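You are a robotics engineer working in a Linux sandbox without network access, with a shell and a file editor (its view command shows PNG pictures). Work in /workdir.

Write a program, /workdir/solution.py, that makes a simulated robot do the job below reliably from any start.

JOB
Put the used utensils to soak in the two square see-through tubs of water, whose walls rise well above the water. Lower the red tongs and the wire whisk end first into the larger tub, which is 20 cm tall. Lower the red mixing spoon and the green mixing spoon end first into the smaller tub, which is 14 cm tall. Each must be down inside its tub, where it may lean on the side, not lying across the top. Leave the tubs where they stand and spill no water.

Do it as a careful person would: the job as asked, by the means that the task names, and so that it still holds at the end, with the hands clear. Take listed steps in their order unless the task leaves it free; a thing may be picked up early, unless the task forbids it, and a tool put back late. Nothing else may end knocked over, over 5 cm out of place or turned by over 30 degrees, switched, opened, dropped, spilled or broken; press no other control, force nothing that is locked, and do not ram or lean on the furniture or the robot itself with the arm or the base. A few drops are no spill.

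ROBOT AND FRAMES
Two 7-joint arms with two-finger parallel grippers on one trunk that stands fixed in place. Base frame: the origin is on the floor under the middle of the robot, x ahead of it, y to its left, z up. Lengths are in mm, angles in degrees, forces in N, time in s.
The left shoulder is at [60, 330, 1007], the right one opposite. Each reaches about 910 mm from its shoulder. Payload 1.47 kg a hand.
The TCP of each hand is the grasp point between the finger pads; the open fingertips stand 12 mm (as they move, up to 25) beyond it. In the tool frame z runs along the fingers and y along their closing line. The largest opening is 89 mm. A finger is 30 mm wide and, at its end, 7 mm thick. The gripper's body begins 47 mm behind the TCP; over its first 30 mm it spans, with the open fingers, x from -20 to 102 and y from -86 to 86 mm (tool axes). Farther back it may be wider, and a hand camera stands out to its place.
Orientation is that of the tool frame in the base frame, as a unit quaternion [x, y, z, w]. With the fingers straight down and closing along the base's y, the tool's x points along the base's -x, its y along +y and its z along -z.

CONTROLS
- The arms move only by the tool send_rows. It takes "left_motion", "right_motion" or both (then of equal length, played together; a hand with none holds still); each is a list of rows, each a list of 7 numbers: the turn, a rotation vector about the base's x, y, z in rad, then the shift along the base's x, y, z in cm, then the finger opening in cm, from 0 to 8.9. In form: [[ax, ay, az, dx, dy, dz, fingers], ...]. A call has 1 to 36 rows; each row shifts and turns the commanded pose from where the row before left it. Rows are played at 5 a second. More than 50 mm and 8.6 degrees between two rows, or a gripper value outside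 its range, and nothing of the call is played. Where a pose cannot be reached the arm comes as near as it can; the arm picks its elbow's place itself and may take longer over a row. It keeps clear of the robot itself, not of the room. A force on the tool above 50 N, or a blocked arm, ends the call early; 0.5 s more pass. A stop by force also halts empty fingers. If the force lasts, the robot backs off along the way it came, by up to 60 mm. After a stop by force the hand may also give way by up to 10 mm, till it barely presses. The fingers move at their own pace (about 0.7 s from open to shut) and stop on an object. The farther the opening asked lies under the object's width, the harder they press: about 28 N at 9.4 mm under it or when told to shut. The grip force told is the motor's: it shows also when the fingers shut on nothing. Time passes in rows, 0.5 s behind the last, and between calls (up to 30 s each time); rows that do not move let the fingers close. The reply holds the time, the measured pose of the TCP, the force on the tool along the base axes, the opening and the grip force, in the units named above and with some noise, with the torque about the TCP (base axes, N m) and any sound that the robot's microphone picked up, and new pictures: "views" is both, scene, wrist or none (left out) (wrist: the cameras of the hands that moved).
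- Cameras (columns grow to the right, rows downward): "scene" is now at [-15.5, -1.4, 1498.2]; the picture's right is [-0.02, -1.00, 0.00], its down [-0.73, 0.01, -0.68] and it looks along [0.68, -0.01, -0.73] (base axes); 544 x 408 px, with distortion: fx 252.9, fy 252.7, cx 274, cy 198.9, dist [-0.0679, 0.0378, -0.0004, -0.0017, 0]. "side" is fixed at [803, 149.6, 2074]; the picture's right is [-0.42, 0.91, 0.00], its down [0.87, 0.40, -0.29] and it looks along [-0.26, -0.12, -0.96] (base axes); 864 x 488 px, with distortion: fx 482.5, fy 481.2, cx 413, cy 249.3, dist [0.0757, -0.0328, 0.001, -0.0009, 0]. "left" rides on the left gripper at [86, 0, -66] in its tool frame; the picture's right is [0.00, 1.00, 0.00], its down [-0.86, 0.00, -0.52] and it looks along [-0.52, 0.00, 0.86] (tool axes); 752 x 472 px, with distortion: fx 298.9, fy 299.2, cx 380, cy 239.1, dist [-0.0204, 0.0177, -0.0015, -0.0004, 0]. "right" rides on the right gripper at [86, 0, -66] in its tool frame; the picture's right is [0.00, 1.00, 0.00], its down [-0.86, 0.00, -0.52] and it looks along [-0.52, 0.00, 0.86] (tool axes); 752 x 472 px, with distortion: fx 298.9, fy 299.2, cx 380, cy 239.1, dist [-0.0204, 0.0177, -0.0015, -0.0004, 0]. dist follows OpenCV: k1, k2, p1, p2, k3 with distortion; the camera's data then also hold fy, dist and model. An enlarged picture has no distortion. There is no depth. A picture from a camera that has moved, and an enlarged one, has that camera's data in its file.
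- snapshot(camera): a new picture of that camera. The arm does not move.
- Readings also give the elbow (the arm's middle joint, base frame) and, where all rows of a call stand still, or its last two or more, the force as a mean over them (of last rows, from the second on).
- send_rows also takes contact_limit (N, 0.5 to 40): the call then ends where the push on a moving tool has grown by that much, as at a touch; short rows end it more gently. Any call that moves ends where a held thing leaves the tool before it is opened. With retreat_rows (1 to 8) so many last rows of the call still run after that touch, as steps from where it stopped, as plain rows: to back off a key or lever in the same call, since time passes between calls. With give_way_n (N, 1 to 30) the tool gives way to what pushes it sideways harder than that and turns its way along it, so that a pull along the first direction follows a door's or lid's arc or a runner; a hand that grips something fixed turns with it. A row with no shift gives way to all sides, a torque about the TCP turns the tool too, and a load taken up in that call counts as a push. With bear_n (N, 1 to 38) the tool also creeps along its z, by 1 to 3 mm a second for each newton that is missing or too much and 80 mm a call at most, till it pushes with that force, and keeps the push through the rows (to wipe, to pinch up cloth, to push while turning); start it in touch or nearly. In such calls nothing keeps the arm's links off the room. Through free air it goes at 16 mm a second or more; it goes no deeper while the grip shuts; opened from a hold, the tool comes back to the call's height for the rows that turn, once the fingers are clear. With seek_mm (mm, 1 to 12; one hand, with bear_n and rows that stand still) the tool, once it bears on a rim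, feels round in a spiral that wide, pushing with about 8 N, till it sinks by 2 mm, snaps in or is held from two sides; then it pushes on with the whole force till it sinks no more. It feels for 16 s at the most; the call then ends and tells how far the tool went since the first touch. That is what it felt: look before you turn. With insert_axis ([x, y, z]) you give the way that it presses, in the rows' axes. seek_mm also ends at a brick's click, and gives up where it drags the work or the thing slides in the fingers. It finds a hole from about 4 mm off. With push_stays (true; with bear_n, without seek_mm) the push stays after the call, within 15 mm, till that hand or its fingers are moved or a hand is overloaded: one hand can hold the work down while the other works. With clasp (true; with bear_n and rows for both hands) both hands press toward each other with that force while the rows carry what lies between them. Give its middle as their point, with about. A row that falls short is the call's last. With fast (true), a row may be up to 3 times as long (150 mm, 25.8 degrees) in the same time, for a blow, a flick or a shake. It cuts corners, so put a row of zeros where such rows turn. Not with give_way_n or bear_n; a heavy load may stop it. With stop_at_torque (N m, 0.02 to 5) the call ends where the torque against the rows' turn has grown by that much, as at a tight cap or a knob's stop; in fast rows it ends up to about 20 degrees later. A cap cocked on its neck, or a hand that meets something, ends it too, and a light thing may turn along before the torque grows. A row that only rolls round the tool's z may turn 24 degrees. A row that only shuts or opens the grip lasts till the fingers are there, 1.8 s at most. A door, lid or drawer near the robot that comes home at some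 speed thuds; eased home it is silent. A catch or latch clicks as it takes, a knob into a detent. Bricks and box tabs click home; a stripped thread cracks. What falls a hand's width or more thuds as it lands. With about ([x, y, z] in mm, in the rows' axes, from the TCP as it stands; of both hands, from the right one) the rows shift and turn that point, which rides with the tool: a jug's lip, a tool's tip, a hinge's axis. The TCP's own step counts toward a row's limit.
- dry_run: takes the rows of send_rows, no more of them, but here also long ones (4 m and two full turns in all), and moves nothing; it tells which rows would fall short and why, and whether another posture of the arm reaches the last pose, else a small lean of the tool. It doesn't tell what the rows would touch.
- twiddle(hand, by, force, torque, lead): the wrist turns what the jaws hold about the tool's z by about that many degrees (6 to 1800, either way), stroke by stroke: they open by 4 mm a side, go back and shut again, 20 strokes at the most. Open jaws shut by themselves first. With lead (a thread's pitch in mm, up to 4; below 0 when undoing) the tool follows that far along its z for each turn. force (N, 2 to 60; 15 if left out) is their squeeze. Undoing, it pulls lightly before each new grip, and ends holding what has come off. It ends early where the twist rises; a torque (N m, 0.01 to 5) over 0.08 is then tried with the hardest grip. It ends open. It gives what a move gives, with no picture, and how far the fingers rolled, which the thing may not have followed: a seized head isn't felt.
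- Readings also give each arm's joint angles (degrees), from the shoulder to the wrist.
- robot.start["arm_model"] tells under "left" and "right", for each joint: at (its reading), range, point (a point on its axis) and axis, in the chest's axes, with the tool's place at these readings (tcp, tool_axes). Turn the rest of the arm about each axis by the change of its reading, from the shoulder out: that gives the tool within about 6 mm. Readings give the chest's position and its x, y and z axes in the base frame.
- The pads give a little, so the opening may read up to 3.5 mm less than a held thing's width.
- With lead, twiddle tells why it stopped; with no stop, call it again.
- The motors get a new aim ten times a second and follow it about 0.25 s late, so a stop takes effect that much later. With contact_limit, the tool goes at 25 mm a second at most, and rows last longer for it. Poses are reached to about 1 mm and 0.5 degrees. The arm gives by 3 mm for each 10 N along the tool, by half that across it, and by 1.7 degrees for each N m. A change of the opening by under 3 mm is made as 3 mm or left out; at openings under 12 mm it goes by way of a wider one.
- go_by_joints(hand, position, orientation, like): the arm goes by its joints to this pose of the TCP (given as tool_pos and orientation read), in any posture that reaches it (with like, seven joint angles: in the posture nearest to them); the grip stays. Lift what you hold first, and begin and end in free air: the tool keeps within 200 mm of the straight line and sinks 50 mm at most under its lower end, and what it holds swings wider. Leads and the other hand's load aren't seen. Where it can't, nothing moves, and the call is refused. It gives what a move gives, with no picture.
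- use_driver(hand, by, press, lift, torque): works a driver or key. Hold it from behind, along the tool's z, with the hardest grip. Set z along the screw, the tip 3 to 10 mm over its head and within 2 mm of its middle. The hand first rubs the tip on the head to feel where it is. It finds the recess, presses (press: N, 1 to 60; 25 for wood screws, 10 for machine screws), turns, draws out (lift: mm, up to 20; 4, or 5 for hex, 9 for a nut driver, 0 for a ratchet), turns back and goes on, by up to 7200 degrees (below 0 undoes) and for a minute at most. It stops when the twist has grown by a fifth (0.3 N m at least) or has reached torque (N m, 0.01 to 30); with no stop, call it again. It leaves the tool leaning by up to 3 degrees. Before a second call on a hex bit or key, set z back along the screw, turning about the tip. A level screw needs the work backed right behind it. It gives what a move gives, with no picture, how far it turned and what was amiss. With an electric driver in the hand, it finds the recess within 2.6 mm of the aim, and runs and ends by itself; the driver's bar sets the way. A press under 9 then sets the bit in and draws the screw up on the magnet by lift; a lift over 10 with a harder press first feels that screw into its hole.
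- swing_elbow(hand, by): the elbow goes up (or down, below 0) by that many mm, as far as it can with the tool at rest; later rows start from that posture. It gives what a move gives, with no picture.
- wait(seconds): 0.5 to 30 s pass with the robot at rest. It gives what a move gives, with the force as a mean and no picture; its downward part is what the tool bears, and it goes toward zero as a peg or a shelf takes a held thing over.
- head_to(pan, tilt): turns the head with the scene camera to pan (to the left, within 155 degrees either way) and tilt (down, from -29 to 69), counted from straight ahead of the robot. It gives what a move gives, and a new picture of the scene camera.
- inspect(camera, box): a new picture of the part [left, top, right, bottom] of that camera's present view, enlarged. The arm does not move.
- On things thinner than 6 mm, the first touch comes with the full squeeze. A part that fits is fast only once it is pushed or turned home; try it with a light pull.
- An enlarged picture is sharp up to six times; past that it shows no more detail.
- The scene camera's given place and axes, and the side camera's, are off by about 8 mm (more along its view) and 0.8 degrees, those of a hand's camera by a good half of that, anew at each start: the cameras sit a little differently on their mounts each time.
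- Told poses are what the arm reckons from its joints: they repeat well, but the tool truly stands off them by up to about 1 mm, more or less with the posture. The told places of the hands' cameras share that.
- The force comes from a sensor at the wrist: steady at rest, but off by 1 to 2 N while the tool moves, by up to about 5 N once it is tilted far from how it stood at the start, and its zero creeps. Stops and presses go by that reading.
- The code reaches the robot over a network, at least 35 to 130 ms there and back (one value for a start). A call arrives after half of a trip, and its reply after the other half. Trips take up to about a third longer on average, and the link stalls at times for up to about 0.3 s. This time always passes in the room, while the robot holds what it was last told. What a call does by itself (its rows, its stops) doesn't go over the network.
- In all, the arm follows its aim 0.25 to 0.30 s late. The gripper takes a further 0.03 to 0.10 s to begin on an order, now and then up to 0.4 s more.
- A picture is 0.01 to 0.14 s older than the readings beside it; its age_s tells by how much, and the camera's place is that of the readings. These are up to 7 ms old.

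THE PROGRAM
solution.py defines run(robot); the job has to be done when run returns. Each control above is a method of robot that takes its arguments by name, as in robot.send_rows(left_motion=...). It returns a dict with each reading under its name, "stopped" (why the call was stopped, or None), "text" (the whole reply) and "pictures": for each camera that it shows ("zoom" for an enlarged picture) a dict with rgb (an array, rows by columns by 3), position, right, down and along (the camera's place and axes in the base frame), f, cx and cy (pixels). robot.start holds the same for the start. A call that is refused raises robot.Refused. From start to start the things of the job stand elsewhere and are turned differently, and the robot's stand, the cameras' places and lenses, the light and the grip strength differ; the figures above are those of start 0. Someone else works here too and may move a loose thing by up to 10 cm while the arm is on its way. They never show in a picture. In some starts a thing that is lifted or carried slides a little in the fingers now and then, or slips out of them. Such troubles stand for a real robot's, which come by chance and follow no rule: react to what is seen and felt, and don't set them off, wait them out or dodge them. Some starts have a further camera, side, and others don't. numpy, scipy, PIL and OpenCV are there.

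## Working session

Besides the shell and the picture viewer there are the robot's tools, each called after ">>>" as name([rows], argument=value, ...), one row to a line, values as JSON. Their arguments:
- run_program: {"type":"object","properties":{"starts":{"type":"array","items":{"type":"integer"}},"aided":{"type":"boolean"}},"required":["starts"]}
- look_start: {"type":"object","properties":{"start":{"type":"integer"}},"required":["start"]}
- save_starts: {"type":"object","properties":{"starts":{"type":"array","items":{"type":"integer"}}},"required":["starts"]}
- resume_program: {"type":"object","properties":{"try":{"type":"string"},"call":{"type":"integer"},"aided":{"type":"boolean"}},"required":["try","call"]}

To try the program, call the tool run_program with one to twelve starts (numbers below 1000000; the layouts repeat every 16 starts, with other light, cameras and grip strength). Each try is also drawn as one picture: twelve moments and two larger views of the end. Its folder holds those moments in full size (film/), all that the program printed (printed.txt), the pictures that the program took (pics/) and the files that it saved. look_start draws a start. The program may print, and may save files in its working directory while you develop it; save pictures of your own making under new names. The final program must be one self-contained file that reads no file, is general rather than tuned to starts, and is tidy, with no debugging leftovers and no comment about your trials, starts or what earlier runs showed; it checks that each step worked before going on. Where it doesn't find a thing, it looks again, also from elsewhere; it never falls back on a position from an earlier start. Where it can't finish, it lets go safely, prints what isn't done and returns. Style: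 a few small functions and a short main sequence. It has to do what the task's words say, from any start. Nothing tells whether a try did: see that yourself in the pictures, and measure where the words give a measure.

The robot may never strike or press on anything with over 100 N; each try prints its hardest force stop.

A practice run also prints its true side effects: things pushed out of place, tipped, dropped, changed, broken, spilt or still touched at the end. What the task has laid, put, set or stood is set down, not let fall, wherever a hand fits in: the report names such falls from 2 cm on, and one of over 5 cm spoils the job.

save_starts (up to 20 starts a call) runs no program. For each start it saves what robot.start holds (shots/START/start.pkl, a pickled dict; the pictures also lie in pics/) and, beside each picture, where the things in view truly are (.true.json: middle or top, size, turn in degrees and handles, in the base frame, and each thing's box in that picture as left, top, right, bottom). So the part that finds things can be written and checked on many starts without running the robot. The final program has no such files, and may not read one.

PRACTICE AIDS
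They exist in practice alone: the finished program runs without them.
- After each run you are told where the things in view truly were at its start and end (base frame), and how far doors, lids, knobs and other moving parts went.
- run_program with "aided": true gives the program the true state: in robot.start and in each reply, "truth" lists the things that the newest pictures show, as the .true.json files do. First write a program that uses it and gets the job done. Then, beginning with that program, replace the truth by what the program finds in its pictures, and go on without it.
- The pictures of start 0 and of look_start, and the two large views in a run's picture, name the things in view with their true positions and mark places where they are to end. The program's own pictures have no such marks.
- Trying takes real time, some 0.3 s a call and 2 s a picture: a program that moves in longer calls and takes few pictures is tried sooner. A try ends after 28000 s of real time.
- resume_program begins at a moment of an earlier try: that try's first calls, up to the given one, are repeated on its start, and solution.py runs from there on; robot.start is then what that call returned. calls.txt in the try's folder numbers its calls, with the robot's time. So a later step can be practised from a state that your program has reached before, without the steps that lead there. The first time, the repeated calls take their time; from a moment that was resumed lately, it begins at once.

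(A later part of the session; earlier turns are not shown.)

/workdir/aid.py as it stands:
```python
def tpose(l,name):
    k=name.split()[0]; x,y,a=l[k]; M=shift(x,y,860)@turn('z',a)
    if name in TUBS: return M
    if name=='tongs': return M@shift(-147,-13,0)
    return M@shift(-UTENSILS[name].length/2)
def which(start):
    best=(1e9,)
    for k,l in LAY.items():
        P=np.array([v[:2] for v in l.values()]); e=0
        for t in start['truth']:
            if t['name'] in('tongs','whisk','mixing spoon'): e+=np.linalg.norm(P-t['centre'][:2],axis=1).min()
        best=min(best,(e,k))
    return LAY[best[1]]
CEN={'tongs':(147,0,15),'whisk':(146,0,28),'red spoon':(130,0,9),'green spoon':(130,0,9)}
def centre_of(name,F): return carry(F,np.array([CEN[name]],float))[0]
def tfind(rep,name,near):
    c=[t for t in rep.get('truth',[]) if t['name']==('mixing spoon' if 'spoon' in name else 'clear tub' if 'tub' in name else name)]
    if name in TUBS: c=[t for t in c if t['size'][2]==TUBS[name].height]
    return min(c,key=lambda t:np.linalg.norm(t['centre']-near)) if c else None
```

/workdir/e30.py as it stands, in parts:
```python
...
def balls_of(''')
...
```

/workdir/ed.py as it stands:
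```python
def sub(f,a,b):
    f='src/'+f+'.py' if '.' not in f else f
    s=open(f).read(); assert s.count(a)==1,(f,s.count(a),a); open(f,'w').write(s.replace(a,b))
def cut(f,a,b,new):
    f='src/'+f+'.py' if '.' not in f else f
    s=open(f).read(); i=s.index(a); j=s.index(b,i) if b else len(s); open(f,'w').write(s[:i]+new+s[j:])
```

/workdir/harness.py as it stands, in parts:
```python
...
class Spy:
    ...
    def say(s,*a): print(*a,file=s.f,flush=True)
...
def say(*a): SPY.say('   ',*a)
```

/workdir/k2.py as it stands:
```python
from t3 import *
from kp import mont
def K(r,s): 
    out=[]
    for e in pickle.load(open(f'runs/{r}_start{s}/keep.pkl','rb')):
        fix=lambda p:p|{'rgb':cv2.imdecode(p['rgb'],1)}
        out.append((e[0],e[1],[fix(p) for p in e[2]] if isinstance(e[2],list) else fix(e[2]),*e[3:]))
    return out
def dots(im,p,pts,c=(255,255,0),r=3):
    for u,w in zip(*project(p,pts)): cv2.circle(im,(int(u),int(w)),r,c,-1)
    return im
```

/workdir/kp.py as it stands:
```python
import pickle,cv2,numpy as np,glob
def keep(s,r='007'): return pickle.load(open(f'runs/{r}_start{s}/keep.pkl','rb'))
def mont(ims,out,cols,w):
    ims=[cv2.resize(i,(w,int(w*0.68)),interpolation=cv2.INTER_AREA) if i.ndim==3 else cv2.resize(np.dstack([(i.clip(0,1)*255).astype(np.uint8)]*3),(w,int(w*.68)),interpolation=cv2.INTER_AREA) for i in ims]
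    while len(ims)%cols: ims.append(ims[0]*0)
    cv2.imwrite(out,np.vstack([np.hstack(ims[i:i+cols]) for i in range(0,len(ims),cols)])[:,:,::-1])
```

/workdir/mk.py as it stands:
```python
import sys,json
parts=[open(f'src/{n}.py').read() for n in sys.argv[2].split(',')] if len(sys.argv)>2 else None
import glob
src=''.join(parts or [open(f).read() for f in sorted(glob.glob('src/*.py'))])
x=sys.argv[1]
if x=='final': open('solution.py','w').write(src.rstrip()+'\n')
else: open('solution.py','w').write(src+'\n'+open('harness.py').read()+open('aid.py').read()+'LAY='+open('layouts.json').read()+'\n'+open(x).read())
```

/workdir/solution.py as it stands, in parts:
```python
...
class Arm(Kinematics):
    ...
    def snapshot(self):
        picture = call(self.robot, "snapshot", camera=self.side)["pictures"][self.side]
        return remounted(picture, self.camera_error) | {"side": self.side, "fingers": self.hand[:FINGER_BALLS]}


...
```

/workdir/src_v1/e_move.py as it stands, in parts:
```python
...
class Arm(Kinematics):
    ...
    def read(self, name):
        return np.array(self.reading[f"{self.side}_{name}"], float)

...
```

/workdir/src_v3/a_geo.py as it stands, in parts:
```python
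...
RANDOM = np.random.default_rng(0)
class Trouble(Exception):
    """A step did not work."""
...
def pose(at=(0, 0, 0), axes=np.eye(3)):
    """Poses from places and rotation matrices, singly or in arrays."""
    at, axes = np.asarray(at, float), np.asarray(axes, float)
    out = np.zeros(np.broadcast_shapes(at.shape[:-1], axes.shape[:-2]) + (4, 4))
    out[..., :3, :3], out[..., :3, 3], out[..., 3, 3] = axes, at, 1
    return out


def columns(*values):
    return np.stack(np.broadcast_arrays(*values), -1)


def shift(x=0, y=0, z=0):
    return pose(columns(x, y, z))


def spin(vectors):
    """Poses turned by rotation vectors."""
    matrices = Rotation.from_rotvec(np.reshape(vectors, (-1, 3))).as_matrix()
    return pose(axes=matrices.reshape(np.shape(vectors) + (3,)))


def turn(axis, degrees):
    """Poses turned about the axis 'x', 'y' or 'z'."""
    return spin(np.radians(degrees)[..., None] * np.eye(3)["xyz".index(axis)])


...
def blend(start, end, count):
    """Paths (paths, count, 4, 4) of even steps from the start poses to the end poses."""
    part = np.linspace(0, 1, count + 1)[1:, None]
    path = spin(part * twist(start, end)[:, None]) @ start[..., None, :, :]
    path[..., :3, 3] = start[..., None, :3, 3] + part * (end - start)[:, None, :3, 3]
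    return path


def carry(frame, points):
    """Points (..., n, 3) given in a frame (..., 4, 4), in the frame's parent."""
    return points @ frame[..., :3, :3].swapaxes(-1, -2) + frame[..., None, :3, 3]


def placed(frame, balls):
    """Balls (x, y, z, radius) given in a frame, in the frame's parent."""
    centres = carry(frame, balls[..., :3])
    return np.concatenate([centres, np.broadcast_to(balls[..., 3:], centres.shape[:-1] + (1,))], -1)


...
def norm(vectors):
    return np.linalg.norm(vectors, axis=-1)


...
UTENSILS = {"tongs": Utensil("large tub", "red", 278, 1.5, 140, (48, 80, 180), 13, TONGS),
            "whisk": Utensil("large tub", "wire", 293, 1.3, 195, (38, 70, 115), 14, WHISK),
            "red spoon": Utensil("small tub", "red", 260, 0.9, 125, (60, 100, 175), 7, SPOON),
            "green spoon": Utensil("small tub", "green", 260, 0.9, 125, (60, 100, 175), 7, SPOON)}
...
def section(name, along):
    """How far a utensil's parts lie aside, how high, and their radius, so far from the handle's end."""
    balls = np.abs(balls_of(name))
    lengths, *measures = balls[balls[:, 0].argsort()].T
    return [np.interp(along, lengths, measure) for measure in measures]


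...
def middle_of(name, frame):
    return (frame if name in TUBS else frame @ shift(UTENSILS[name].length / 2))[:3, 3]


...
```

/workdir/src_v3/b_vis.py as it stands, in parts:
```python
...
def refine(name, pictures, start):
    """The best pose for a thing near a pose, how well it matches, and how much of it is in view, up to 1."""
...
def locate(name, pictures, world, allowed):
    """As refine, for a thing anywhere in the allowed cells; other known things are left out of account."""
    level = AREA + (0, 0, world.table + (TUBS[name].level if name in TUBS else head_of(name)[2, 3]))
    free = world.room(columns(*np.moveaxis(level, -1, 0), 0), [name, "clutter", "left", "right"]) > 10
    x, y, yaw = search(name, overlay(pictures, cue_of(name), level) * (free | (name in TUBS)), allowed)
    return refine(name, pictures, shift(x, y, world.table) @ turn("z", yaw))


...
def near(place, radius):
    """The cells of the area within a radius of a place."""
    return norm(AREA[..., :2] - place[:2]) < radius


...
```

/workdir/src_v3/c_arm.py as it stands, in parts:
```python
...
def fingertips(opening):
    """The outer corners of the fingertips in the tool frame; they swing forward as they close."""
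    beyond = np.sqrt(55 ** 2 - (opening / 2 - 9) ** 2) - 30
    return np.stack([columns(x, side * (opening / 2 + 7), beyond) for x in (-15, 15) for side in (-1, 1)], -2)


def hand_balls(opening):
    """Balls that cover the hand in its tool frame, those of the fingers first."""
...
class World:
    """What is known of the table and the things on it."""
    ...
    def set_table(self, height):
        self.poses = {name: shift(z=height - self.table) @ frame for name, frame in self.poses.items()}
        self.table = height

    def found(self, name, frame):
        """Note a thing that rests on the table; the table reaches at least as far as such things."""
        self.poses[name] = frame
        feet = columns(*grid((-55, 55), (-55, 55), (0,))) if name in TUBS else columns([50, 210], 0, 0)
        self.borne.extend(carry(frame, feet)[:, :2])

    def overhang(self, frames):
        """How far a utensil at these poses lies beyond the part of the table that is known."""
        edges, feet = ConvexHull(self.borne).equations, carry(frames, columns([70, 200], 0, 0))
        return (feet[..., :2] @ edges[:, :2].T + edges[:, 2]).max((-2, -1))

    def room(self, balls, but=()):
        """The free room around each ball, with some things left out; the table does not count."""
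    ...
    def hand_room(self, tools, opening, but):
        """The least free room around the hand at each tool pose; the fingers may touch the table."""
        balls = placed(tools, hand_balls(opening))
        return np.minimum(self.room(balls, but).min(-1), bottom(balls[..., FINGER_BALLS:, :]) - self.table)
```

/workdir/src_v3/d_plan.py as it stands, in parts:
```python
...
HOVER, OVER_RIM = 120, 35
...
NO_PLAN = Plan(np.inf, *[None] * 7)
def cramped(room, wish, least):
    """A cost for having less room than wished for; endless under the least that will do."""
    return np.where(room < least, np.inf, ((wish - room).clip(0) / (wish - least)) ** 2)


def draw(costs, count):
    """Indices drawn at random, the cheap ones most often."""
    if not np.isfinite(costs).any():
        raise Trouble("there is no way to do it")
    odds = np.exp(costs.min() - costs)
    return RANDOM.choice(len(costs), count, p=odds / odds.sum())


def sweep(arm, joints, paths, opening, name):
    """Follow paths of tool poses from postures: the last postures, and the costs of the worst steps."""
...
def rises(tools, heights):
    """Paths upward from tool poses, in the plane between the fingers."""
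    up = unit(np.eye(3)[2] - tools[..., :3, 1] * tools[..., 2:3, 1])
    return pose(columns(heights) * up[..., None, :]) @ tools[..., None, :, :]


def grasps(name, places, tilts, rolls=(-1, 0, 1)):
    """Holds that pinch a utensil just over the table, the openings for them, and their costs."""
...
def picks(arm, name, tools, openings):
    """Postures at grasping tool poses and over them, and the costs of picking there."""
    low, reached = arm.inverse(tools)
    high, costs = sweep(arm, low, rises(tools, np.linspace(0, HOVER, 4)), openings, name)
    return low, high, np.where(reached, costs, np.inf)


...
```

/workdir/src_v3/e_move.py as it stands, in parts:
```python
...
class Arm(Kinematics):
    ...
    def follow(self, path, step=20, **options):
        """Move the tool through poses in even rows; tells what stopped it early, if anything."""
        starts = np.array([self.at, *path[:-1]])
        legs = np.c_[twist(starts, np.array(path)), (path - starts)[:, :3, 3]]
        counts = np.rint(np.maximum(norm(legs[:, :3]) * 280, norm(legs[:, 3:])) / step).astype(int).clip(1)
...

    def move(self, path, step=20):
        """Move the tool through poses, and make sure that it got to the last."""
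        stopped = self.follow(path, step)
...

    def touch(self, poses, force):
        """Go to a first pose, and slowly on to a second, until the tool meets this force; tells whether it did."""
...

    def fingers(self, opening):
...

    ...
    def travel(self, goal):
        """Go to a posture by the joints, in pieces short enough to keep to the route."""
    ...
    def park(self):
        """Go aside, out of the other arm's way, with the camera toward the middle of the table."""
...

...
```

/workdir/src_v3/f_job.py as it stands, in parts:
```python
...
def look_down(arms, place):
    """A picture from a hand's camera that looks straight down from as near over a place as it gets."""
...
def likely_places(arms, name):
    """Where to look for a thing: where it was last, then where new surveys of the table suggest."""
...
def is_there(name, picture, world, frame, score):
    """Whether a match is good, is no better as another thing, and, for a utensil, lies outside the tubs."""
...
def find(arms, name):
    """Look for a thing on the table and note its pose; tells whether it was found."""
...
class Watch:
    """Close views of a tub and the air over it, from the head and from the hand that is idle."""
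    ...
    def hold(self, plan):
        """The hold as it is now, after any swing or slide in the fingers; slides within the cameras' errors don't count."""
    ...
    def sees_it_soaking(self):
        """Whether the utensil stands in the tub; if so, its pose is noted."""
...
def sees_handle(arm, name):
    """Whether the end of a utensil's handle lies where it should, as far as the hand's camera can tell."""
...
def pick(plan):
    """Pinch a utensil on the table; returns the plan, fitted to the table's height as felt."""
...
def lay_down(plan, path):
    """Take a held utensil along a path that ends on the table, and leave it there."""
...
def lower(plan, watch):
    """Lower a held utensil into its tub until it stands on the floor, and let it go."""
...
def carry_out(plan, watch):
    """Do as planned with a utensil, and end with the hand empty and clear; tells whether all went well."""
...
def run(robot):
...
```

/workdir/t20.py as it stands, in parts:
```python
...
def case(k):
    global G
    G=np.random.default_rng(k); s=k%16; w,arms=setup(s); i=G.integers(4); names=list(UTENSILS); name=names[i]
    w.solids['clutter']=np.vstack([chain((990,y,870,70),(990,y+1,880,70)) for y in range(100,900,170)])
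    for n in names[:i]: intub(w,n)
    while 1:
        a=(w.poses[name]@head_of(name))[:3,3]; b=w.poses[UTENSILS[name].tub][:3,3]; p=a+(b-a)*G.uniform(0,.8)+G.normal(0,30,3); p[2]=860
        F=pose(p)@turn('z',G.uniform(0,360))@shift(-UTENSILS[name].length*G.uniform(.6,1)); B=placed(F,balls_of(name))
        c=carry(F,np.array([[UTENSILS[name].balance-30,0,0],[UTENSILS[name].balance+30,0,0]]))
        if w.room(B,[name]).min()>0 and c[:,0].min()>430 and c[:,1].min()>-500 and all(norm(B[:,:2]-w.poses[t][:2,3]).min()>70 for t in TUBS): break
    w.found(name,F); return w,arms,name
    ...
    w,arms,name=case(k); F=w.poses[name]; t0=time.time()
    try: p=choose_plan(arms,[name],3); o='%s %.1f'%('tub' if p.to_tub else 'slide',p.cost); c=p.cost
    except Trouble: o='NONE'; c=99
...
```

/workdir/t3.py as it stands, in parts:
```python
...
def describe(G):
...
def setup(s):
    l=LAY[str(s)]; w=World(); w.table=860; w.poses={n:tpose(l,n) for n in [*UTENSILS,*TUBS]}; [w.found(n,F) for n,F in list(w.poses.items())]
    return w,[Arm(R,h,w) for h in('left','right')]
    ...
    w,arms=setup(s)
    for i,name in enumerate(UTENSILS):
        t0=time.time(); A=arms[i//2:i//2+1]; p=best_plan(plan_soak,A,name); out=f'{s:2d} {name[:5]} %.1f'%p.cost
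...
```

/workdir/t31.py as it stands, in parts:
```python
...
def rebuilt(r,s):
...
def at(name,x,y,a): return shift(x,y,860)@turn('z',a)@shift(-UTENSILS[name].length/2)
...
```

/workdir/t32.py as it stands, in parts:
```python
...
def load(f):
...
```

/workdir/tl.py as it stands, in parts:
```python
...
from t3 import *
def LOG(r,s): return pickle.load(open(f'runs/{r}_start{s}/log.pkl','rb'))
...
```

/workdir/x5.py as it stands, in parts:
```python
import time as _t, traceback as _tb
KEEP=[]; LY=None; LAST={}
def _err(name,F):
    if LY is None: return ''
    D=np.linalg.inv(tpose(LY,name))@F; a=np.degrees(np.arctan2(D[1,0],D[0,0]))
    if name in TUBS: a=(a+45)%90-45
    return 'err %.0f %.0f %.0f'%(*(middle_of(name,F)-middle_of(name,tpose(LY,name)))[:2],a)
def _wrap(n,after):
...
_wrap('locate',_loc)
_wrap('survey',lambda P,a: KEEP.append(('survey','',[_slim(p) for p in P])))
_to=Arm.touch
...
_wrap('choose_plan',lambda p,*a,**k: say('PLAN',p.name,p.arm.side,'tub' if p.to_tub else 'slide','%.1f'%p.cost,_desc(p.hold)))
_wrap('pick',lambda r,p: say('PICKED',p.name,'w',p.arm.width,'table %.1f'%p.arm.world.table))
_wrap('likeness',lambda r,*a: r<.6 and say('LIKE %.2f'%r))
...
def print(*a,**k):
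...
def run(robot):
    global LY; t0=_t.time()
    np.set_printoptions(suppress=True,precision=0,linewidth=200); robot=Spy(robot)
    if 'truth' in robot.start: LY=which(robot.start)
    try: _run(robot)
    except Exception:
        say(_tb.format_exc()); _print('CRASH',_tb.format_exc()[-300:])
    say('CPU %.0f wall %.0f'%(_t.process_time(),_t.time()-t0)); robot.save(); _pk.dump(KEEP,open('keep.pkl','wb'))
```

```bash
cd /workdir && cat >> e30.py <<'E'
# --- seeing
sub(B,'''[name, "clutter", "left", "right"]) > 10''','''[*guises(name), "clutter", "left", "right"]) > 10''')
sub(B,'''def camera_of(''','''def recognise(name, pictures, world, allowed):
    """As locate, for a thing that may lie in any way; the name for that way comes first."""
    return max(((guise, *locate(guise, pictures, world, allowed)) for guise in guises(name)), key=lambda seen: seen[2])


def camera_of(''')
sub(B,'''for lift in (-10, 5, 20, 35, 50)])



''','''for lift in (-10, 5, 20, 35, 50)])


''')
# --- world
sub(C,'''        self.table, self.table_doubt, self.poses = 970, 30, {}
''','''        self.table, self.table_doubt, self.utensil_margin, self.poses = 970, 30, 4, {}
''')
sub(C,'''        self.poses[name] = frame
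        feet''','''        self.poses = {other: self.poses[other] for other in self.poses if other not in guises(name)} | {name: frame}
        feet''')
sub(C,"balls_of(name) + (0, 0, 0, 4))","balls_of(name) + (0, 0, 0, self.utensil_margin))")
# --- planning
sub(D,'''# hold is the tool's pose in the utensil's frame; joints is the posture over it; path is the utensil's.
Plan = namedtuple("Plan", "cost name to_tub arm opening hold joints path")''','''# act is "soak", "slide" or "nudge"; hold is the tool's pose in the utensil's frame; joints is the posture
# over it; path is the way of that frame.
Plan = namedtuple("Plan", "cost name act arm opening hold joints path")''')
sub(D,"name, True, arm,",'name, "soak", arm,')
sub(D,"name, False, arm,",'name, "slide", arm,')
cut(D,'def best_plan(',None,'''def plan_nudge(arm, name, count=4000):
    """A push with the shut fingers across a utensil that cannot be pinched where it lies."""
    world, start, utensil = arm.world, arm.world.poses[name], UTENSILS[name]
    along, gap, far, yaw = RANDOM.uniform((12, 15, 30, 0), (utensil.length - 12, 50, 100, 360), (count, 4)).T
    way, lean = RANDOM.choice([-1, 1], count), RANDOM.uniform(-0.75, 0.75, (count, 3)) * (1, 1, 0)
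    aside, _, radius = section(name, along)
    holds = spin(lean) @ turn("z", yaw) @ turn("y", 180)
    tips = carry(holds, fingertips(0))
    holds = shift(along, -way * (aside + radius + gap), 1) @ pose(-tips[range(count), tips[..., 2].argmin(1)]) @ holds
    lever = along - utensil.balance
    rate = way * far / (lever ** 2 + GYRATION ** 2)
    ends = start @ shift(utensil.balance, rate * GYRATION ** 2) @ turn("z", np.degrees(rate * lever)) @ shift(-utensil.balance)
    clear = world.hand_room(start @ holds, 0, [arm.side])
    costs = cramped(clear, 12, 4) + cramped(-world.overhang(ends), 20, -10) + norm(lean) ** 2 + gap / 50
    costs += 8 * cramped(world.room(placed(ends, balls_of(name)), [name]), 60, -30).mean(1)
    tried = np.unique(draw(costs / 2, 1500))
    holds, ends, paths = holds[tried], ends[tried], blend(start, start @ shift(y=way * (gap + far))[tried], 5)
    low, high, pick_costs = picks(arm, name, start @ holds, 0)
    tools = np.concatenate([paths @ holds[:, None], rises(paths[:, -1] @ holds, (40, 80))], 1)
    costs = costs[tried] + pick_costs + sweep(arm, low, tools, 0, name)[1]
    tried = np.unique(draw(costs / 2, 60))
    pinches, openings, _ = grasps(name, np.linspace(*utensil.grip[::2], 3), (-20, 20))
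    tools = (ends[tried, None] @ pinches).reshape(-1, 4, 4)
    ease = picks(arm, name, tools, np.tile(openings + 10, len(tried)))[2].clip(0, 8).reshape(len(tried), -1)
    handles = carry(ends[tried], columns([70], 0, 0))[:, 0]
    costs = costs[tried] + ease.min(1) + ease.mean(1) + (norm(handles - arm.points[1]) / 500) ** 4
    best = tried[costs.argmin()]
    return Plan(costs.min(), name, "nudge", arm, 0, holds[best], high[best], paths[best])


def best_plan(planner, arms, name):
    plans = [NO_PLAN]
    for arm in arms:
        with suppress(Trouble):
            plans.append(planner(arm, name))
    return min(plans, key=lambda plan: plan.cost)


def choose_plan(arms, names, easy):
    """The first plan that is easy enough for one of these utensils, or else the cheapest.

    Only where there is none is a utensil nudged, or may the hand come close to another.
    """
    for margin, planners in product((4, -5), ((plan_soak, plan_slide), (plan_nudge,))):
        arms[0].world.utensil_margin, plans = margin, []
        for name, planner in product(names, planners):
            plans.append(best_plan(planner, arms, name))
            if plans[-1].cost < easy:
                break
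        if (best := min(plans, key=lambda plan: plan.cost)).arm and np.isfinite(best.cost):
            return best
    raise Trouble("there is no way to take the " + " or the ".join(names))


''')
sub(D,"HOVER, OVER_RIM = 120, 35","HOVER, OVER_RIM, GYRATION = 120, 35, 85")
# --- finding
sub(E,'''    yield middle_of(name, world.poses[name])
''','''    yield from [middle_of(guise, world.poses[guise]) for guise in guises(name) if guise in world.poses]
''')
sub(E,"place = middle_of(name, locate(name, pictures, world, allowed)[0])","place = middle_of(*recognise(name, pictures, world, allowed)[:2])")
cut(E,'def find(','def get_bearings','''def find(arms, name):
    """Look for a thing on the table and note its pose; returns the name for the way it lies, if it was found."""
    world = arms[0].world
    for place in likely_places(arms, name):
        for _ in range(3):
            picture = look_down(arms, place)
            guise, frame, score, shown = recognise(name, [picture], world, near(place, 130))
            if not is_there(guise, picture, world, frame, score):
                break
            place, last = middle_of(guise, frame), place
            if shown > 0.85 and norm(place[:2] - last[:2]) < 80:
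                world.found(guise, frame)
                return guise
    print(f"no {name} to be seen on the table")
    return None


def still_there(arms, tub):
    """Whether a tub is seen where it stood, be it half hidden by a utensil in it."""
    stood = arms[0].world.poses[tub]
    frame, score, _ = refine(tub, [look_down(arms, stood[:3, 3])], stood)
    return score > 0.3 and norm((frame - stood)[:3, 3]) < 10


''') if 'def find(' in open(E).read() else None
E
grep -n "def find(\|def likely\|def look_down" src/*.py
```

```text
src/f_job.py:7:def look_down(arms, place):
src/f_job.py:25:def likely_places(arms, name):
src/f_job.py:47:def find(arms, name):
```

```bash
cd /workdir && python3 - <<'E'
s=open('e30.py').read()
i=s.index('# --- finding'); s=s[:i]+s[i:].replace('sub(E,','sub(F,').replace('cut(E,','cut(F,').replace(" if 'def find(' in open(E).read() else None","")
s+='''
sub(F,"""    for name in UTENSILS:
        find(arms, name)
""","""    for name in sum(JOB.values(), ()):
        find(arms, name)
""")
cut(F,'def pick(plan)','def lay_down',\'\'\'def come_down(plan):
    """Bring the fingers down on the table beside a utensil; returns how much higher than thought the table felt."""
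    arm, world = plan.arm, plan.arm.world
    tool = world.poses[plan.name] @ plan.hold
    arm.fingers(plan.opening)
    arm.travel(plan.joints)
    arm.move(rises(tool, [70]))
    touched = arm.touch(rises(tool, (world.table_doubt + 5, -world.table_doubt - 5)), 3)
    rise = carry(arm.at, fingertips(arm.width))[:, 2].min() - world.table
    if not touched or rise > world.table_doubt:
        raise Trouble(f"the fingers did not come down on the table beside the {plan.name}")
    arm.move([shift(z=rise) @ tool])
    return rise


def pinch(plan, rise):
    """Shut the fingers on a utensil; if it is there, the table's height as felt is noted."""
    arm, name, world = plan.arm, plan.name, plan.arm.world
    if name not in world.doubted and not sees_handle(arm, name):
        world.doubted.add(name)
        raise Trouble(f"the handle of the {name} is not where it was")
    arm.fingers(0)
    if not arm.holds():
        raise Trouble(f"the fingers missed the {name}")
    world.set_table(world.table + rise)
    world.table_doubt = 7


\'\'\')
cut(F,"""        plan = pick(plan)""","""        return True
    except Trouble""",\'\'\'        rise = come_down(plan)
        plan = plan._replace(path=shift(z=rise) @ plan.path)
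        if plan.act == "nudge":
            plan.arm.follow(shift(z=1) @ plan.path @ plan.hold, 5, contact_limit=8)
        elif plan.act == "slide":
            pinch(plan, rise)
            lay_down(plan, plan.path)
            plan.arm.fingers(plan.opening)
        else:
            pinch(plan, rise)
            plan.arm.move(plan.path @ plan.hold)
            lower(plan, watch)
\'\'\')
cut(F,"""    names, soaking = [name""","def run(",\'\'\'    names, soaking = JOB[tub], {}
    for attempt in range(16):
        try:
            names = [guise for name in names if (guise := find(arms, name))]
            if not names or not (still_there(arms, tub) or find(arms, tub)):
                break
            for arm in arms:
                arm.park()
            plan = choose_plan(arms, names, easy=3 + attempt / 2)
            watch = Watch(next(arm for arm in arms if arm is not plan.arm), plan.name, head_view)
            went_well = carry_out(plan, watch)
            plan.arm.park()
            soaking[plan.name] = plan.act == "soak" and watch.sees_it_soaking()
            if went_well and soaking[plan.name]:
                names.remove(plan.name)
        except Trouble as trouble:
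            print(trouble)
    return [guises(name)[0] for name in soaking if soaking[name] and name not in names]


\'\'\')
sub(F,"undone = [name for name in UTENSILS if name not in done]","undone = [name for name in sum(JOB.values(), ()) if name not in done]")
'''
open('e30.py','w').write(s)
E
python3 e30.py && sed -i 's/for n in \[\*UTENSILS,\*TUBS\]/for n in [*sum(JOB.values(),()),*TUBS]/; s/enumerate(UTENSILS)/enumerate(sum(JOB.values(),()))/' t3.py && sed -i "s/names=list(UTENSILS)/names=list(sum(JOB.values(),()))/; s/'tub' if p.to_tub else 'slide'/p.act/" t20.py && cat > t33.py <<'E'
from t31 import *
def show(w,arms,names):
    t0=time.time()
    try: p=choose_plan(arms,names,3); print(p.name,p.act,p.arm.side,'%.1f'%p.cost,'margin',w.utensil_margin,describe(p.hold),p.hold[:3,3],(np.linalg.inv(p.path[0])@p.path[-1])[:3,3],'%.0fs'%(time.time()-t0))
    except Trouble as e: print(e)
if __name__=='__main__':
    w,arms=rebuilt('014',102); w.found('whisk',at('whisk',860,350,83)); w.poses.pop('tongs'); show(w,arms,['whisk'])
    w,arms=rebuilt('014',104); w.found('red spoon',at('red spoon',677,-293,29)); show(w,arms,['red spoon','green spoon'])
    w,arms=rebuilt('014',101); w.found('tipped tongs',at('tipped tongs',727,513,-122)); w.poses.pop('whisk'); show(w,arms,['tipped tongs'])
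    for n in UTENSILS: print(n,np.array(section(n,np.array([0,10,30,50,80,120,180,253,270]))))
E
python3 t33.py
```

```text
whisk nudge left 12.9 margin 4 s 73 t -1 r-34 front [ 73. -37.  30.] [ 0. 84.  0.] 2s
red spoon soak right 1.0 margin -5 s 67 t 35 r  0 back  [55.  0. 30.] [179. 152. 352.] 6s
tipped tongs slide left 2.2 margin 4 s120 t  0 r 13 back  [120.  -1.  30.] [ 108. -117.   -6.] 40s
tongs [[ 0.  0.  8.  9. 12. 17. 23. 31. 32.]
 [22. 22. 15. 15. 15. 15. 15. 15. 15.]
 [ 7.  7.  4.  4.  4.  4.  4.  4.  4.]]
tipped tongs [[ 0.  0.  0.  0.  0.  0.  0.  0.  0.]
 [14. 14. 15. 18. 21. 24. 29. 35. 36.]
 [ 5.  5.  7. 10. 10. 11. 11. 13. 15.]]
whisk [[ 0.  0.  0.  0.  0.  0.  0.  0.  0.]
 [12. 12. 13. 15. 17. 19. 24. 28. 29.]
 [11. 11. 11. 10. 10.  8. 17. 29. 27.]]
red spoon [[ 0.  0.  0.  0.  0.  0.  0.  0.  0.]
 [ 4.  4.  6.  7. 10. 13. 11. 11. 11.]
 [11. 11. 11. 10.  9.  7.  6. 17. 17.]]
green spoon [[ 0.  0.  0.  0.  0.  0.  0.  0.  0.]
 [ 4.  4.  6.  7. 10. 13. 11. 11. 11.]
 [11. 11. 11. 10.  9.  7.  6. 17. 17.]]
```

```bash
cd /workdir && python3 - <<'E'
from ed import *
sub('x5.py',"'tub' if p.to_tub else 'slide'","p.act.replace('soak','tub')")
sub('x5.py',"_wrap('pick',lambda r,p:","_wrap('pinch',lambda r,p,h:")
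sub('x5.py',"    if LY is None: return ''","    if LY is None or 'tipped' in name: return str(middle_of(name,F)[:2])")
sub('x5.py',"_wrap('survey'","_wrap('still_there',lambda r,a,t: r or say('LOST',t))\n_wrap('survey'")
sub('x5.py',"    if 'truth' in robot.start: LY=which(robot.start)","    say('KEYS',list(robot.start),list(robot.start.get('pictures',{}))) if 'arm_model' not in robot.start else 0\n    if 'truth' in robot.start: LY=which(robot.start)")
E
python3 mk.py x5.py; head -5 runs/014_start104/calls.txt; for s in 101 102 104; do grep -n "held thing\|handle of" runs/014_start$s/dbg.txt | cut -c1-60; done; grep -B3 -A14 "row 16 (right" runs/014_start104/dbg.txt | cut -c1-110 | head -20; grep -A9 "handle of" runs/014_start102/dbg.txt | cut -c1-110; sed -n 144,153p runs/014_start101/calls.txt | cut -c1-150; ls runs | tail -30 | tr '\n' ' '
```

```text
1 1.2 s head_to
2 3.1 s go_by_joints
3 5.0 s go_by_joints
4 7.3 s go_by_joints
5 9.6 s go_by_joints
76:#56 send_rows left t=124.2 p=[614.1, 556.0, 990.3] F=[-0.
77:    PRINT the left hand did not get there: stopped in row
185:#146 send_rows left t=336.3 p=[686.4, 341.9, 1207.6] F=[
186:    PRINT the left hand did not get there: stopped in ro
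122:    PRINT the handle of the whisk is not where it was
157:#123 send_rows left t=251.9 p=[780.8, 356.0, 1111.2] F=[
158:    PRINT the left hand did not get there: stopped in ro
274:#219 send_rows right t=439.8 p=[629.1, -306.9, 969.1] F=
275:    PRINT the right hand did not get there: stopped in r
#217 snapshot {'camera': 'right'}
#218 send_rows right t=436.1 p=[592.8, -207.5, 891.1] F=[0.5, -0.7, 0.4] T=[0.07, 0.02, 0.14] w=20.8/27.8 q=[4
    PICKED red spoon w 20.8 table 860.8
#219 send_rows right t=439.8 p=[629.1, -306.9, 969.1] F=[0.2, -0.5, -0.3] T=[0.04, 0.04, 0.08] w=0.0/23.3 q=[-
    PRINT the right hand did not get there: stopped in row 16 (right hand): the held thing left the tool; the 
#220 send_rows right t=441.4 p=[628.7, -307.0, 969.0] F=[0.2, -0.4, -0.2] T=[0.03, 0.04, 0.07] w=48.0/0.0 q=[-
#221 send_rows right t=443.2 p=[580.7, -262.0, 1068.7] F=[0.5, -0.7, 0.0] T=[0.06, 0.11, 0.09] w=48.0/0.0 q=[1
#222 go_by_joints right t=445.2 p=[512.1, -400.9, 1061.3] F=[0.1, -0.4, -0.4] T=[0.06, 0.03, 0.04] w=48.0/0.1 
#223 go_by_joints right t=447.8 p=[448.2, -477.9, 1301.2] F=[0.8, -0.3, 0.2] T=[0.0, 0.05, 0.15] w=48.0/0.1 q=
#224 inspect {'camera': 'scene', 'box': [172, 94, 407, 271]}
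#225 inspect {'camera': 'left', 'box': [212, 107, 547, 318]}
    SOAKING red spoon False [-15.  -7.]
#226 go_by_joints right t=450.7 p=[647.1, -293.9, 1173.6] F=[0.5, -0.3, -0.4] T=[0.05, 0.07, 0.07] w=48.0/0.0 
#227 snapshot {'camera': 'right'}
    LOCATE red spoon 1 score 0.84 shown 1.00 err 11 -77 33
#228 go_by_joints right t=452.6 p=[627.4, -408.5, 1165.2] F=[0.3, -0.4, 0.1] T=[0.02, 0.09, 0.06] w=48.0/0.0 q
#229 snapshot {'camera': 'right'}
    LOCATE green spoon 1 score 0.57 shown 1.00 err -1 1 -1
#230 go_by_joints right t=454.8 p=[616.1, -126.9, 1178.5] F=[0.3, -0.4, 0.2] T=[0.04, 0.06, 0.04] w=48.0/0.0 q
    PRINT the handle of the whisk is not where it was
#96 send_rows left t=178.0 p=[796.9, 268.5, 893.1] F=[0.3, 0.0, -0.4] T=[0.01, 0.01, 0.02] w=50.7/0.1 q=[13, 5
#97 send_rows left t=180.0 p=[767.8, 269.5, 1009.5] F=[0.7, -0.2, -0.2] T=[0.03, 0.09, 0.05] w=50.7/0.2 q=[14,
#98 go_by_joints left t=182.2 p=[652.3, 391.3, 1027.7] F=[0.5, -0.1, 0.0] T=[0.0, 0.08, -0.03] w=50.7/0.0 q=[-
#99 go_by_joints left t=184.3 p=[553.9, 434.8, 1139.5] F=[0.4, 0.1, -0.4] T=[-0.1, 0.04, -0.07] w=50.7/0.1 q=[
#100 go_by_joints left t=186.5 p=[448.4, 477.6, 1301.5] F=[0.5, -0.2, 0.0] T=[-0.06, -0.02, -0.07] w=50.7/0.1 
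#101 inspect {'camera': 'scene', 'box': [155, 92, 358, 244]}
#102 inspect {'camera': 'right', 'box': [213, 78, 559, 295]}
    SOAKING whisk False [-15.   9.]
#103 go_by_joints left t=189.8 p=[735.4, 395.7, 1170.6] F=[0.7, -0.5, 0.3] T=[0.05, 0.1, 0.02] w=50.7/0.1 q=[-
144 327.5 s snapshot
145 329.1 s send_rows
146 336.3 s send_rows
147 337.9 s send_rows
148 338.7 s send_rows
149 340.7 s go_by_joints
150 342.2 s go_by_joints
151 343.7 s go_by_joints
152 345.2 s go_by_joints
153 346.8 s go_by_joints
011_start80 011_start81 012_start82 012_start83 012_start84 012_start85 013_start86 013_start87 013_start88 013_start89 013_start90 013_start91 013_start92 013_start93 013_start94 013_start95 013_start96 013_start97 014_start100 014_start101 014_start102 014_start103 014_start104 014_start107 014_start89 014_start90 014_start94 014_start97 014_start98 014_start99 
```

>>> resume_program(try="014_start102", call=100, aided=true)

```text
start 102: the program ran to its end; ended at 282 s after 63 calls; force stops 0; side effects: none; picture: runs/015_start102/film.png
truly, at the start (base frame, mm): tongs middle [493.0, 119.0, 875.0], turned 80.0 degrees; whisk middle [806.0, 364.0, 888.0], turned 88.0 degrees; mixing spoon middle [560.0, -290.0, 869.0], turned 0.0 degrees; mixing spoon middle [578.0, -434.0, 869.0], turned 168.0 degrees
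truly, at the end (base frame, mm): tongs middle [706.0, 56.0, 1000.0], turned 154.0 degrees; whisk middle [860.0, 350.0, 888.0], turned 83.0 degrees; mixing spoon middle [560.0, -290.0, 869.0], turned 0.0 degrees; mixing spoon middle [578.0, -434.0, 869.0], turned 168.0 degrees
CRASH atch = Watch(next(arm for arm in arms if arm is not plan.arm), plan.name, head_view)
  File "solution.py", line 1046, in __init__
    hand_view = taken_from(self.robot.start["pictures"][idle.side], idle.at @ CAMERA)
                           ~~~~~~~~~~~~~~~~~~~~~~~~~~~~^^^^^^^^^^^
KeyError: 'left'
```

```bash
cd /workdir && python3 - <<'E'
from ed import *
sub('x5.py',"    say('KEYS',list(robot.start),list(robot.start.get('pictures',{}))) if 'arm_model' not in robot.start else 0\n    if 'truth' in robot.start: LY=which(robot.start)",
"""    if 'left' not in robot.start.get('pictures',{}):
        robot.start['pictures']={c:robot.snapshot(camera=c)['pictures'][c] for c in ('left','right')}
        JOB.update(RESUMED)
    elif 'truth' in robot.start: LY=which(robot.start)""")
sub('x5.py',"KEEP=[];","RESUMED={}\nKEEP=[];")
E
grep -v '^#' runs/015_start102/dbg.txt | head -40 | cut -c1-110; python3 mk.py x5.py; sed -i 's/^RESUMED={}/RESUMED={"large tub":("whisk",),"small tub":()}/' solution.py
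```

```text
    LOCATE green spoon 7 score 0.75 shown 1.00 err 7 -4 0
    LOCATE red spoon 7 score 0.71 shown 1.00 err 5 -5 -0
    LOCATE tongs 7 score 0.15 shown 1.00 err 340 -113 72
    CALIB 856 850.8
    LOCATE large tub 7 score 0.32 shown 1.00 err 4 -9 6
    LOCATE small tub 7 score 0.47 shown 1.00 err 11 -1 -2
    LOCATE small tub 7 score 0.47 shown 1.00 err 11 -1 -2
    LOCATE large tub 7 score 0.32 shown 1.00 err 4 -9 6
    LOCATE large tub 1 score 0.51 shown 0.99 err -3 1 -1
    LOCATE small tub 1 score 0.78 shown 1.00 err 7 -3 -0
    LOCATE whisk 7 score 0.48 shown 1.00 err 55 -16 -5
    LOCATE tongs 1 score 0.13 shown 0.86 err 198 -40 -126
    LOCATE tipped tongs 1 score 0.22 shown 0.77 [721.   4.]
    LOCATE tongs 7 score 0.11 shown 1.00 err 363 -123 75
    LOCATE tipped tongs 7 score 0.37 shown 1.00 [ 479. -293.]
    LOCATE tongs 1 score 0.00 shown 0.77 err -135 -447 104
    LOCATE tipped tongs 1 score 0.58 shown 1.00 [ 479. -291.]
    LOCATE whisk 1 score 0.90 shown 1.00 err 51 -10 -5
    LOCATE red spoon 1 score 0.81 shown 1.00 err 6 2 -0
    LOCATE green spoon 1 score 0.81 shown 1.00 err 6 0 -0
    LOCATE tongs 1 score 0.00 shown 1.00 err -138 -437 103
    LOCATE tipped tongs 1 score 0.58 shown 1.00 [ 476. -286.]
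    LOCATE whisk 1 score 0.89 shown 1.00 err 52 -8 -5
    PLAN tipped tongs right slide 1.9 s118 t15 r0 back
    Traceback (most recent call last):
  File "solution.py", line 1353, in run
    try: _run(robot)
         ~~~~^^^^^^^
  File "solution.py", line 1231, in run
    done += soak(arms, tub, head_view)
            ~~~~^^^^^^^^^^^^^^^^^^^^^^
  File "solution.py", line 1213, in soak
    watch = Watch(next(arm for arm in arms if arm is not plan.arm), plan.name, head_view)
  File "solution.py", line 1046, in __init__
    hand_view = taken_from(self.robot.start["pictures"][idle.side], idle.at @ CAMERA)
                           ~~~~~~~~~~~~~~~~~~~~~~~~~~~~^^^^^^^^^^^
KeyError: 'left'

    CPU 59 wall 198
```

>>> resume_program(try="014_start102", call=100, aided=true)

```text
start 102: the program ran to its end; ended at 345 s after 84 calls; force stops 0; side effects: none; picture: runs/016_start102/film.png
truly, at the start (base frame, mm): tongs middle [493.0, 119.0, 875.0], turned 80.0 degrees; whisk middle [806.0, 364.0, 888.0], turned 88.0 degrees; mixing spoon middle [560.0, -290.0, 869.0], turned 0.0 degrees; mixing spoon middle [578.0, -434.0, 869.0], turned 168.0 degrees
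truly, at the end (base frame, mm): tongs middle [699.0, 70.0, 999.0], turned 175.0 degrees; whisk middle [655.0, 93.0, 1009.0], turned -78.0 degrees; mixing spoon middle [560.0, -290.0, 869.0], turned 0.0 degrees; mixing spoon middle [578.0, -434.0, 869.0], turned 168.0 degrees
All four utensils are soaking.
```

```bash
cd /workdir && grep -A60 "PLAN" runs/016_start102/dbg.txt | cut -c1-170 | grep -v "go_by\|inspect\|snapshot" | head -40; cat runs/014_start101/pics/152_left.json | head -c 600; python3 tl.py 016 102
```

```text
    PLAN whisk left nudge 13.7 s47 t-2 r-39 back
#37 send_rows left t=244.0 p=[447.9, 478.0, 1301.6] F=[1.1, -0.5, -0.4] T=[-0.1, -0.03, -0.14] w=0.0/22.8 q=[-55, 6, -1, 90, 80, 127, -104]
#40 send_rows left t=250.3 p=[871.2, 232.4, 945.0] F=[0.8, 0.0, -0.1] T=[-0.03, 0.09, -0.01] w=0.0/22.8 q=[4, 50, 4, 63, 0, 28, -42]
#41 send_rows left t=252.3 p=[879.9, 243.0, 912.5] F=[0.6, 0.2, 0.4] T=[-0.05, 0.08, -0.01] w=0.0/22.9 q=[3, 54, 4, 61, 0, 26, -42]
#42 send_rows left t=256.1 p=[886.8, 251.0, 888.0] F=[0.7, 0.1, 0.4] T=[-0.01, 0.07, 0.02] w=0.0/22.3 q=[2, 58, 5, 58, 0, 25, -43] STOP stopped in row 16 (left hand): the
#43 send_rows left t=257.1 p=[887.0, 252.5, 888.6] F=[1.0, 0.2, 0.1] T=[-0.05, 0.12, -0.02] w=0.0/22.2 q=[1, 58, 6, 58, 1, 25, -45]
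#44 send_rows left t=261.9 p=[783.8, 264.5, 890.5] F=[1.1, 0.0, 0.3] T=[-0.03, 0.09, -0.01] w=0.0/22.6 q=[-2, 36, 8, 98, 1, 8, -46]
#45 send_rows left t=263.1 p=[783.9, 264.4, 890.2] F=[1.1, 0.0, 0.1] T=[-0.05, 0.09, -0.02] w=0.0/23.1 q=[-2, 36, 8, 98, 1, 8, -46]
#46 send_rows left t=264.9 p=[755.2, 231.5, 1001.8] F=[0.9, -0.1, -0.5] T=[-0.02, 0.06, 0.01] w=0.0/22.8 q=[2, 22, 6, 100, 0, 20, -40]
    LOCATE whisk 1 score 0.72 shown 1.00 [817. 366.]
    PLAN whisk left tub 2.3 s55 t20 r0 back
#57 send_rows left t=288.6 p=[447.8, 478.2, 1301.7] F=[0.9, -0.3, -0.4] T=[-0.11, -0.02, -0.13] w=50.1/0.0 q=[-54, 6, -3, 90, 80, 127, -104]
#60 send_rows left t=294.8 p=[765.8, 282.7, 949.5] F=[0.7, 0.3, -0.1] T=[-0.04, 0.09, 0.04] w=50.1/0.0 q=[8, 45, 2, 58, -21, 70, -106]
#61 send_rows left t=296.9 p=[766.0, 283.9, 913.7] F=[0.9, 0.1, 0.0] T=[-0.01, 0.11, 0.05] w=50.1/0.0 q=[8, 46, 2, 62, -22, 65, -105]
#62 send_rows left t=300.8 p=[766.0, 283.2, 886.4] F=[0.5, 0.1, 0.6] T=[-0.01, 0.09, 0.05] w=50.4/0.1 q=[8, 47, 2, 65, -23, 62, -103] STOP stopped in row 17 (left hand): 
#63 send_rows left t=301.6 p=[765.0, 283.1, 889.4] F=[0.8, 0.3, -0.8] T=[-0.02, 0.1, 0.05] w=50.1/0.1 q=[8, 47, 2, 65, -23, 62, -103]
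#65 send_rows left t=303.3 p=[764.9, 283.0, 889.2] F=[0.9, -0.1, -0.3] T=[0.02, 0.12, 0.02] w=22.7/27.7 q=[8, 47, 2, 65, -23, 62, -103]
    PICKED whisk w 22.7 table 860.1
#66 send_rows left t=311.2 p=[857.5, 438.2, 1172.6] F=[0.8, -0.5, -0.4] T=[-0.03, 0.11, 0.08] w=22.7/27.8 q=[-31, 36, 37, 75, 42, 2, -73]
#67 send_rows left t=318.7 p=[584.6, 49.4, 1340.4] F=[0.6, -0.2, -1.5] T=[-0.08, 0.04, -0.1] w=22.7/28.0 q=[-29, 2, 40, 85, 70, 68, -90]
    HOLD whisk swing -4 slide 0 S [56. 48.] w 22.7
    LOWERING whisk lean 9 turn 10 tool [ 651.  123. 1107.] 0
#70 send_rows left t=322.8 p=[650.6, 122.0, 1342.4] F=[1.1, -0.3, -1.3] T=[-0.04, 0.02, -0.15] w=22.7/28.0 q=[-26, 22, 37, 64, 60, 76, -77]
    HOLD whisk swing -4 slide 0 S [53. 49.] w 22.7
#73 send_rows left t=331.4 p=[650.6, 122.8, 1162.0] F=[0.8, -0.1, -1.5] T=[-0.08, 0.01, -0.13] w=22.7/28.2 q=[-31, 18, 36, 94, 70, 69, -104]
#74 send_rows left t=333.0 p=[650.9, 122.6, 1137.2] F=[1.0, -0.4, -1.7] T=[-0.1, 0.02, -0.15] w=22.7/28.5 q=[-31, 19, 36, 96, 71, 68, -107]
#75 send_rows left t=337.4 p=[650.7, 121.8, 1104.5] F=[0.5, -0.3, 0.0] T=[-0.08, 0.01, -0.1] w=22.7/27.3 q=[-31, 20, 36, 99, 71, 66, -111] STOP stopped in row 19 (left ha
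    DOWN -3 
#78 send_rows left t=339.3 p=[650.7, 121.9, 1104.5] F=[0.8, 0.0, -0.4] T=[-0.11, 0.02, -0.14] w=50.4/0.0 q=[-31, 20, 36, 99, 71, 66, -111]
#79 send_rows left t=341.3 p=[637.9, 189.7, 1181.7] F=[0.8, -0.2, -0.4] T=[-0.11, 0.0, -0.12] w=50.4/0.1 q=[-37, 15, 33, 93, 69, 79, -103]
#80 send_rows left t=342.5 p=[637.9, 189.5, 1181.4] F=[0.9, -0.1, -0.4] T=[-0.11, 0.01, -0.15] w=50.4/0.0 q=[-37, 15, 33, 93, 69, 79, -103]
#81 send_rows left t=343.4 p=[638.0, 189.3, 1210.5] F=[0.4, 0.2, -0.3] T=[-0.1, -0.01, -0.09] w=50.4/0.0 q=[-37, 15, 33, 89, 69, 80, -99]
    SOAKING whisk True [ 9. 58.]
    PRINT All four utensils are soaking.
    CPU 28 wall 272
{"position": [572.4, 459.2, 1254.7], "right": [-0.7401, -0.6725, 0.002], "down": [-0.6725, 0.7401, -0.0016], "along": [-0.0004, -0.0025, -1.0], "f": 298.9, "cx": 380.0, "cy": 239.1, "fy": 299.2, "dist": [-0.0204, 0.0177, -0.0015, -0.0004, 0], "model": "radial", "age_s": 0.03}== 102
whisk #43..44 [-41.  12.   0.] | 
```

```bash
cd /workdir && cat > t34.py <<'E'
from k2 import *
from tl import LOG
import os
def pic(f):
    j=json.load(open(f[:-4]+'.json')); return {k:np.array(v) if isinstance(v,list) else v for k,v in j.items()}|{'rgb':cv2.imread(f)[:,:,::-1].copy()}
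def downs(r,s):
    L=LOG(r,s)
    for i,(n,k,rep,p) in enumerate(L):
        if n=='snapshot':
            f=f'runs/{r}_start{s}/pics/{i+1:03d}_{k["camera"]}.png'
            if os.path.exists(f):
                P=pic(f)
                if P['along'][2]<-.99 and P['position'][2]>1150:
                    h=k['camera']; prev=[x[2] for x in L[:i+1] if h+'_tool_pos' in x[2]][-1]
                    T=pose(prev[h+'_tool_pos'],Rotation.from_quat(prev[h+'_orientation']).as_matrix())
                    yield i+1,P|{'side':h,'fingers':placed(T,hand_balls(prev[h+'_gripper_width']))[:12]},rep.get('truth',[])
if __name__=='__main__':
  w=World(); w.table=860; w.solids['x']=w.solids['mast']
  for s in sys.argv[1:]:
    cnt={}
    for i,P,T in downs('014',s):
        for t in T:
            c=np.array(t['centre'])
            if t['name'] not in('tongs','mixing spoon') or c[2]>900 or norm(c[:2]-P['position'][:2])>130: continue
            kind='spoon' if 'spoon' in t['name'] else 'tipped' if t['tilt']>60 else 'flat'
            if cnt.get(kind,0)>=(9 if kind=='tipped' else 2): continue
            R_=[locate(n,[P],w,near(c,100)) for n in('tongs','tipped tongs','red spoon')]
            if kind=='spoon' and max(r[1] for r in R_)<.2: continue
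            cnt[kind]=cnt.get(kind,0)+1
            print(s,i,kind,' | '.join('%.2f/%.2f d%.0f'%(r[1],r[2],norm((r[0]@shift(147))[:2,3]-c[:2])) for r in R_),flush=True)
E
python3 t34.py 101 89 90 94 97 98 103 107
```

```text
101 12 flat 0.65/1.00 d14 | 0.32/1.00 d5 | 0.30/1.00 d5
101 21 spoon 0.11/1.00 d87 | 0.32/1.00 d147 | 0.35/1.00 d94
89 18 spoon 0.22/1.00 d21 | 0.58/1.00 d4 | 0.77/1.00 d23
90 21 spoon 0.23/1.00 d108 | 0.16/1.00 d93 | 0.34/1.00 d119
94 18 spoon 0.23/1.00 d27 | 0.58/1.00 d1 | 0.84/1.00 d16
94 18 spoon 0.21/1.00 d107 | 0.50/1.00 d120 | 0.84/1.00 d121
97 18 spoon 0.23/1.00 d28 | 0.54/1.00 d25 | 0.83/1.00 d13
98 12 flat 0.52/1.00 d14 | 0.21/1.00 d9 | 0.19/1.00 d38
107 12 flat 0.65/1.00 d14 | 0.36/1.00 d31 | 0.30/1.00 d43
107 80 flat 0.58/1.00 d13 | 0.21/1.00 d32 | 0.21/0.97 d42
```

```bash
cd /workdir && cat > t35.py <<'E'
from t34 import *
w=World(); w.table=860; w.solids['x']=w.solids['mast']; c=np.array([727,513,897.])
for i,P,T in downs('014',101):
    if 150<i<235 and norm(c[:2]-P['position'][:2])<200:
        R_=[locate(n,[P],w,near(c,100)) for n in('tongs','tipped tongs','red spoon')]
        print(i,P['position'],' | '.join('%.2f/%.2f d%.0f %.0f'%(r[1],r[2],norm((r[0]@shift(147))[:2,3]-c[:2]),np.degrees(np.arctan2(r[0][1,0],r[0][0,0]))) for r in R_),flush=True)
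E
python3 t35.py
```

```text
(no output)
```

```bash
cd /workdir && grep -c snapshot runs/014_start101/calls.txt; sed -n 150,158p runs/014_start101/calls.txt; grep "^#15[0-9]" runs/014_start101/dbg.txt | cut -c1-50; ls runs/014_start101/pics | sed -n 30,50p | tr '\n' ' '
```

```text
55
150 342.2 s go_by_joints
151 343.7 s go_by_joints
152 345.2 s go_by_joints
153 346.8 s go_by_joints
154 346.9 s inspect
155 347.0 s inspect
156 350.2 s go_by_joints
157 350.3 s snapshot
158 353.2 s go_by_joints
#150 go_by_joints left t=342.2 p=[562.5, 491.1, 12
#151 go_by_joints left t=343.7 p=[554.0, 409.0, 13
#152 go_by_joints left t=345.2 p=[508.5, 435.9, 12
#153 go_by_joints left t=346.8 p=[447.8, 477.2, 13
#154 inspect {'camera': 'scene', 'box': [115, 77, 
#155 inspect {'camera': 'right', 'box': [218, 74, 
#156 go_by_joints left t=350.2 p=[565.6, 504.6, 11
#157 snapshot {'camera': 'left'}
#158 go_by_joints left t=353.2 p=[386.4, 707.4, 11
#159 snapshot {'camera': 'left'}
037_left.png 039_left.json 039_left.png 043_right.json 043_right.png 046_right.json 046_right.png 050_left.json 050_left.png 052_left.json 052_left.png 055_left.json 055_left.png 057_zoom.json 057_zoom.png 059_zoom.json 059_zoom.png 068_left.json 068_left.png 076_zoom.json 076_zoom.png 
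```

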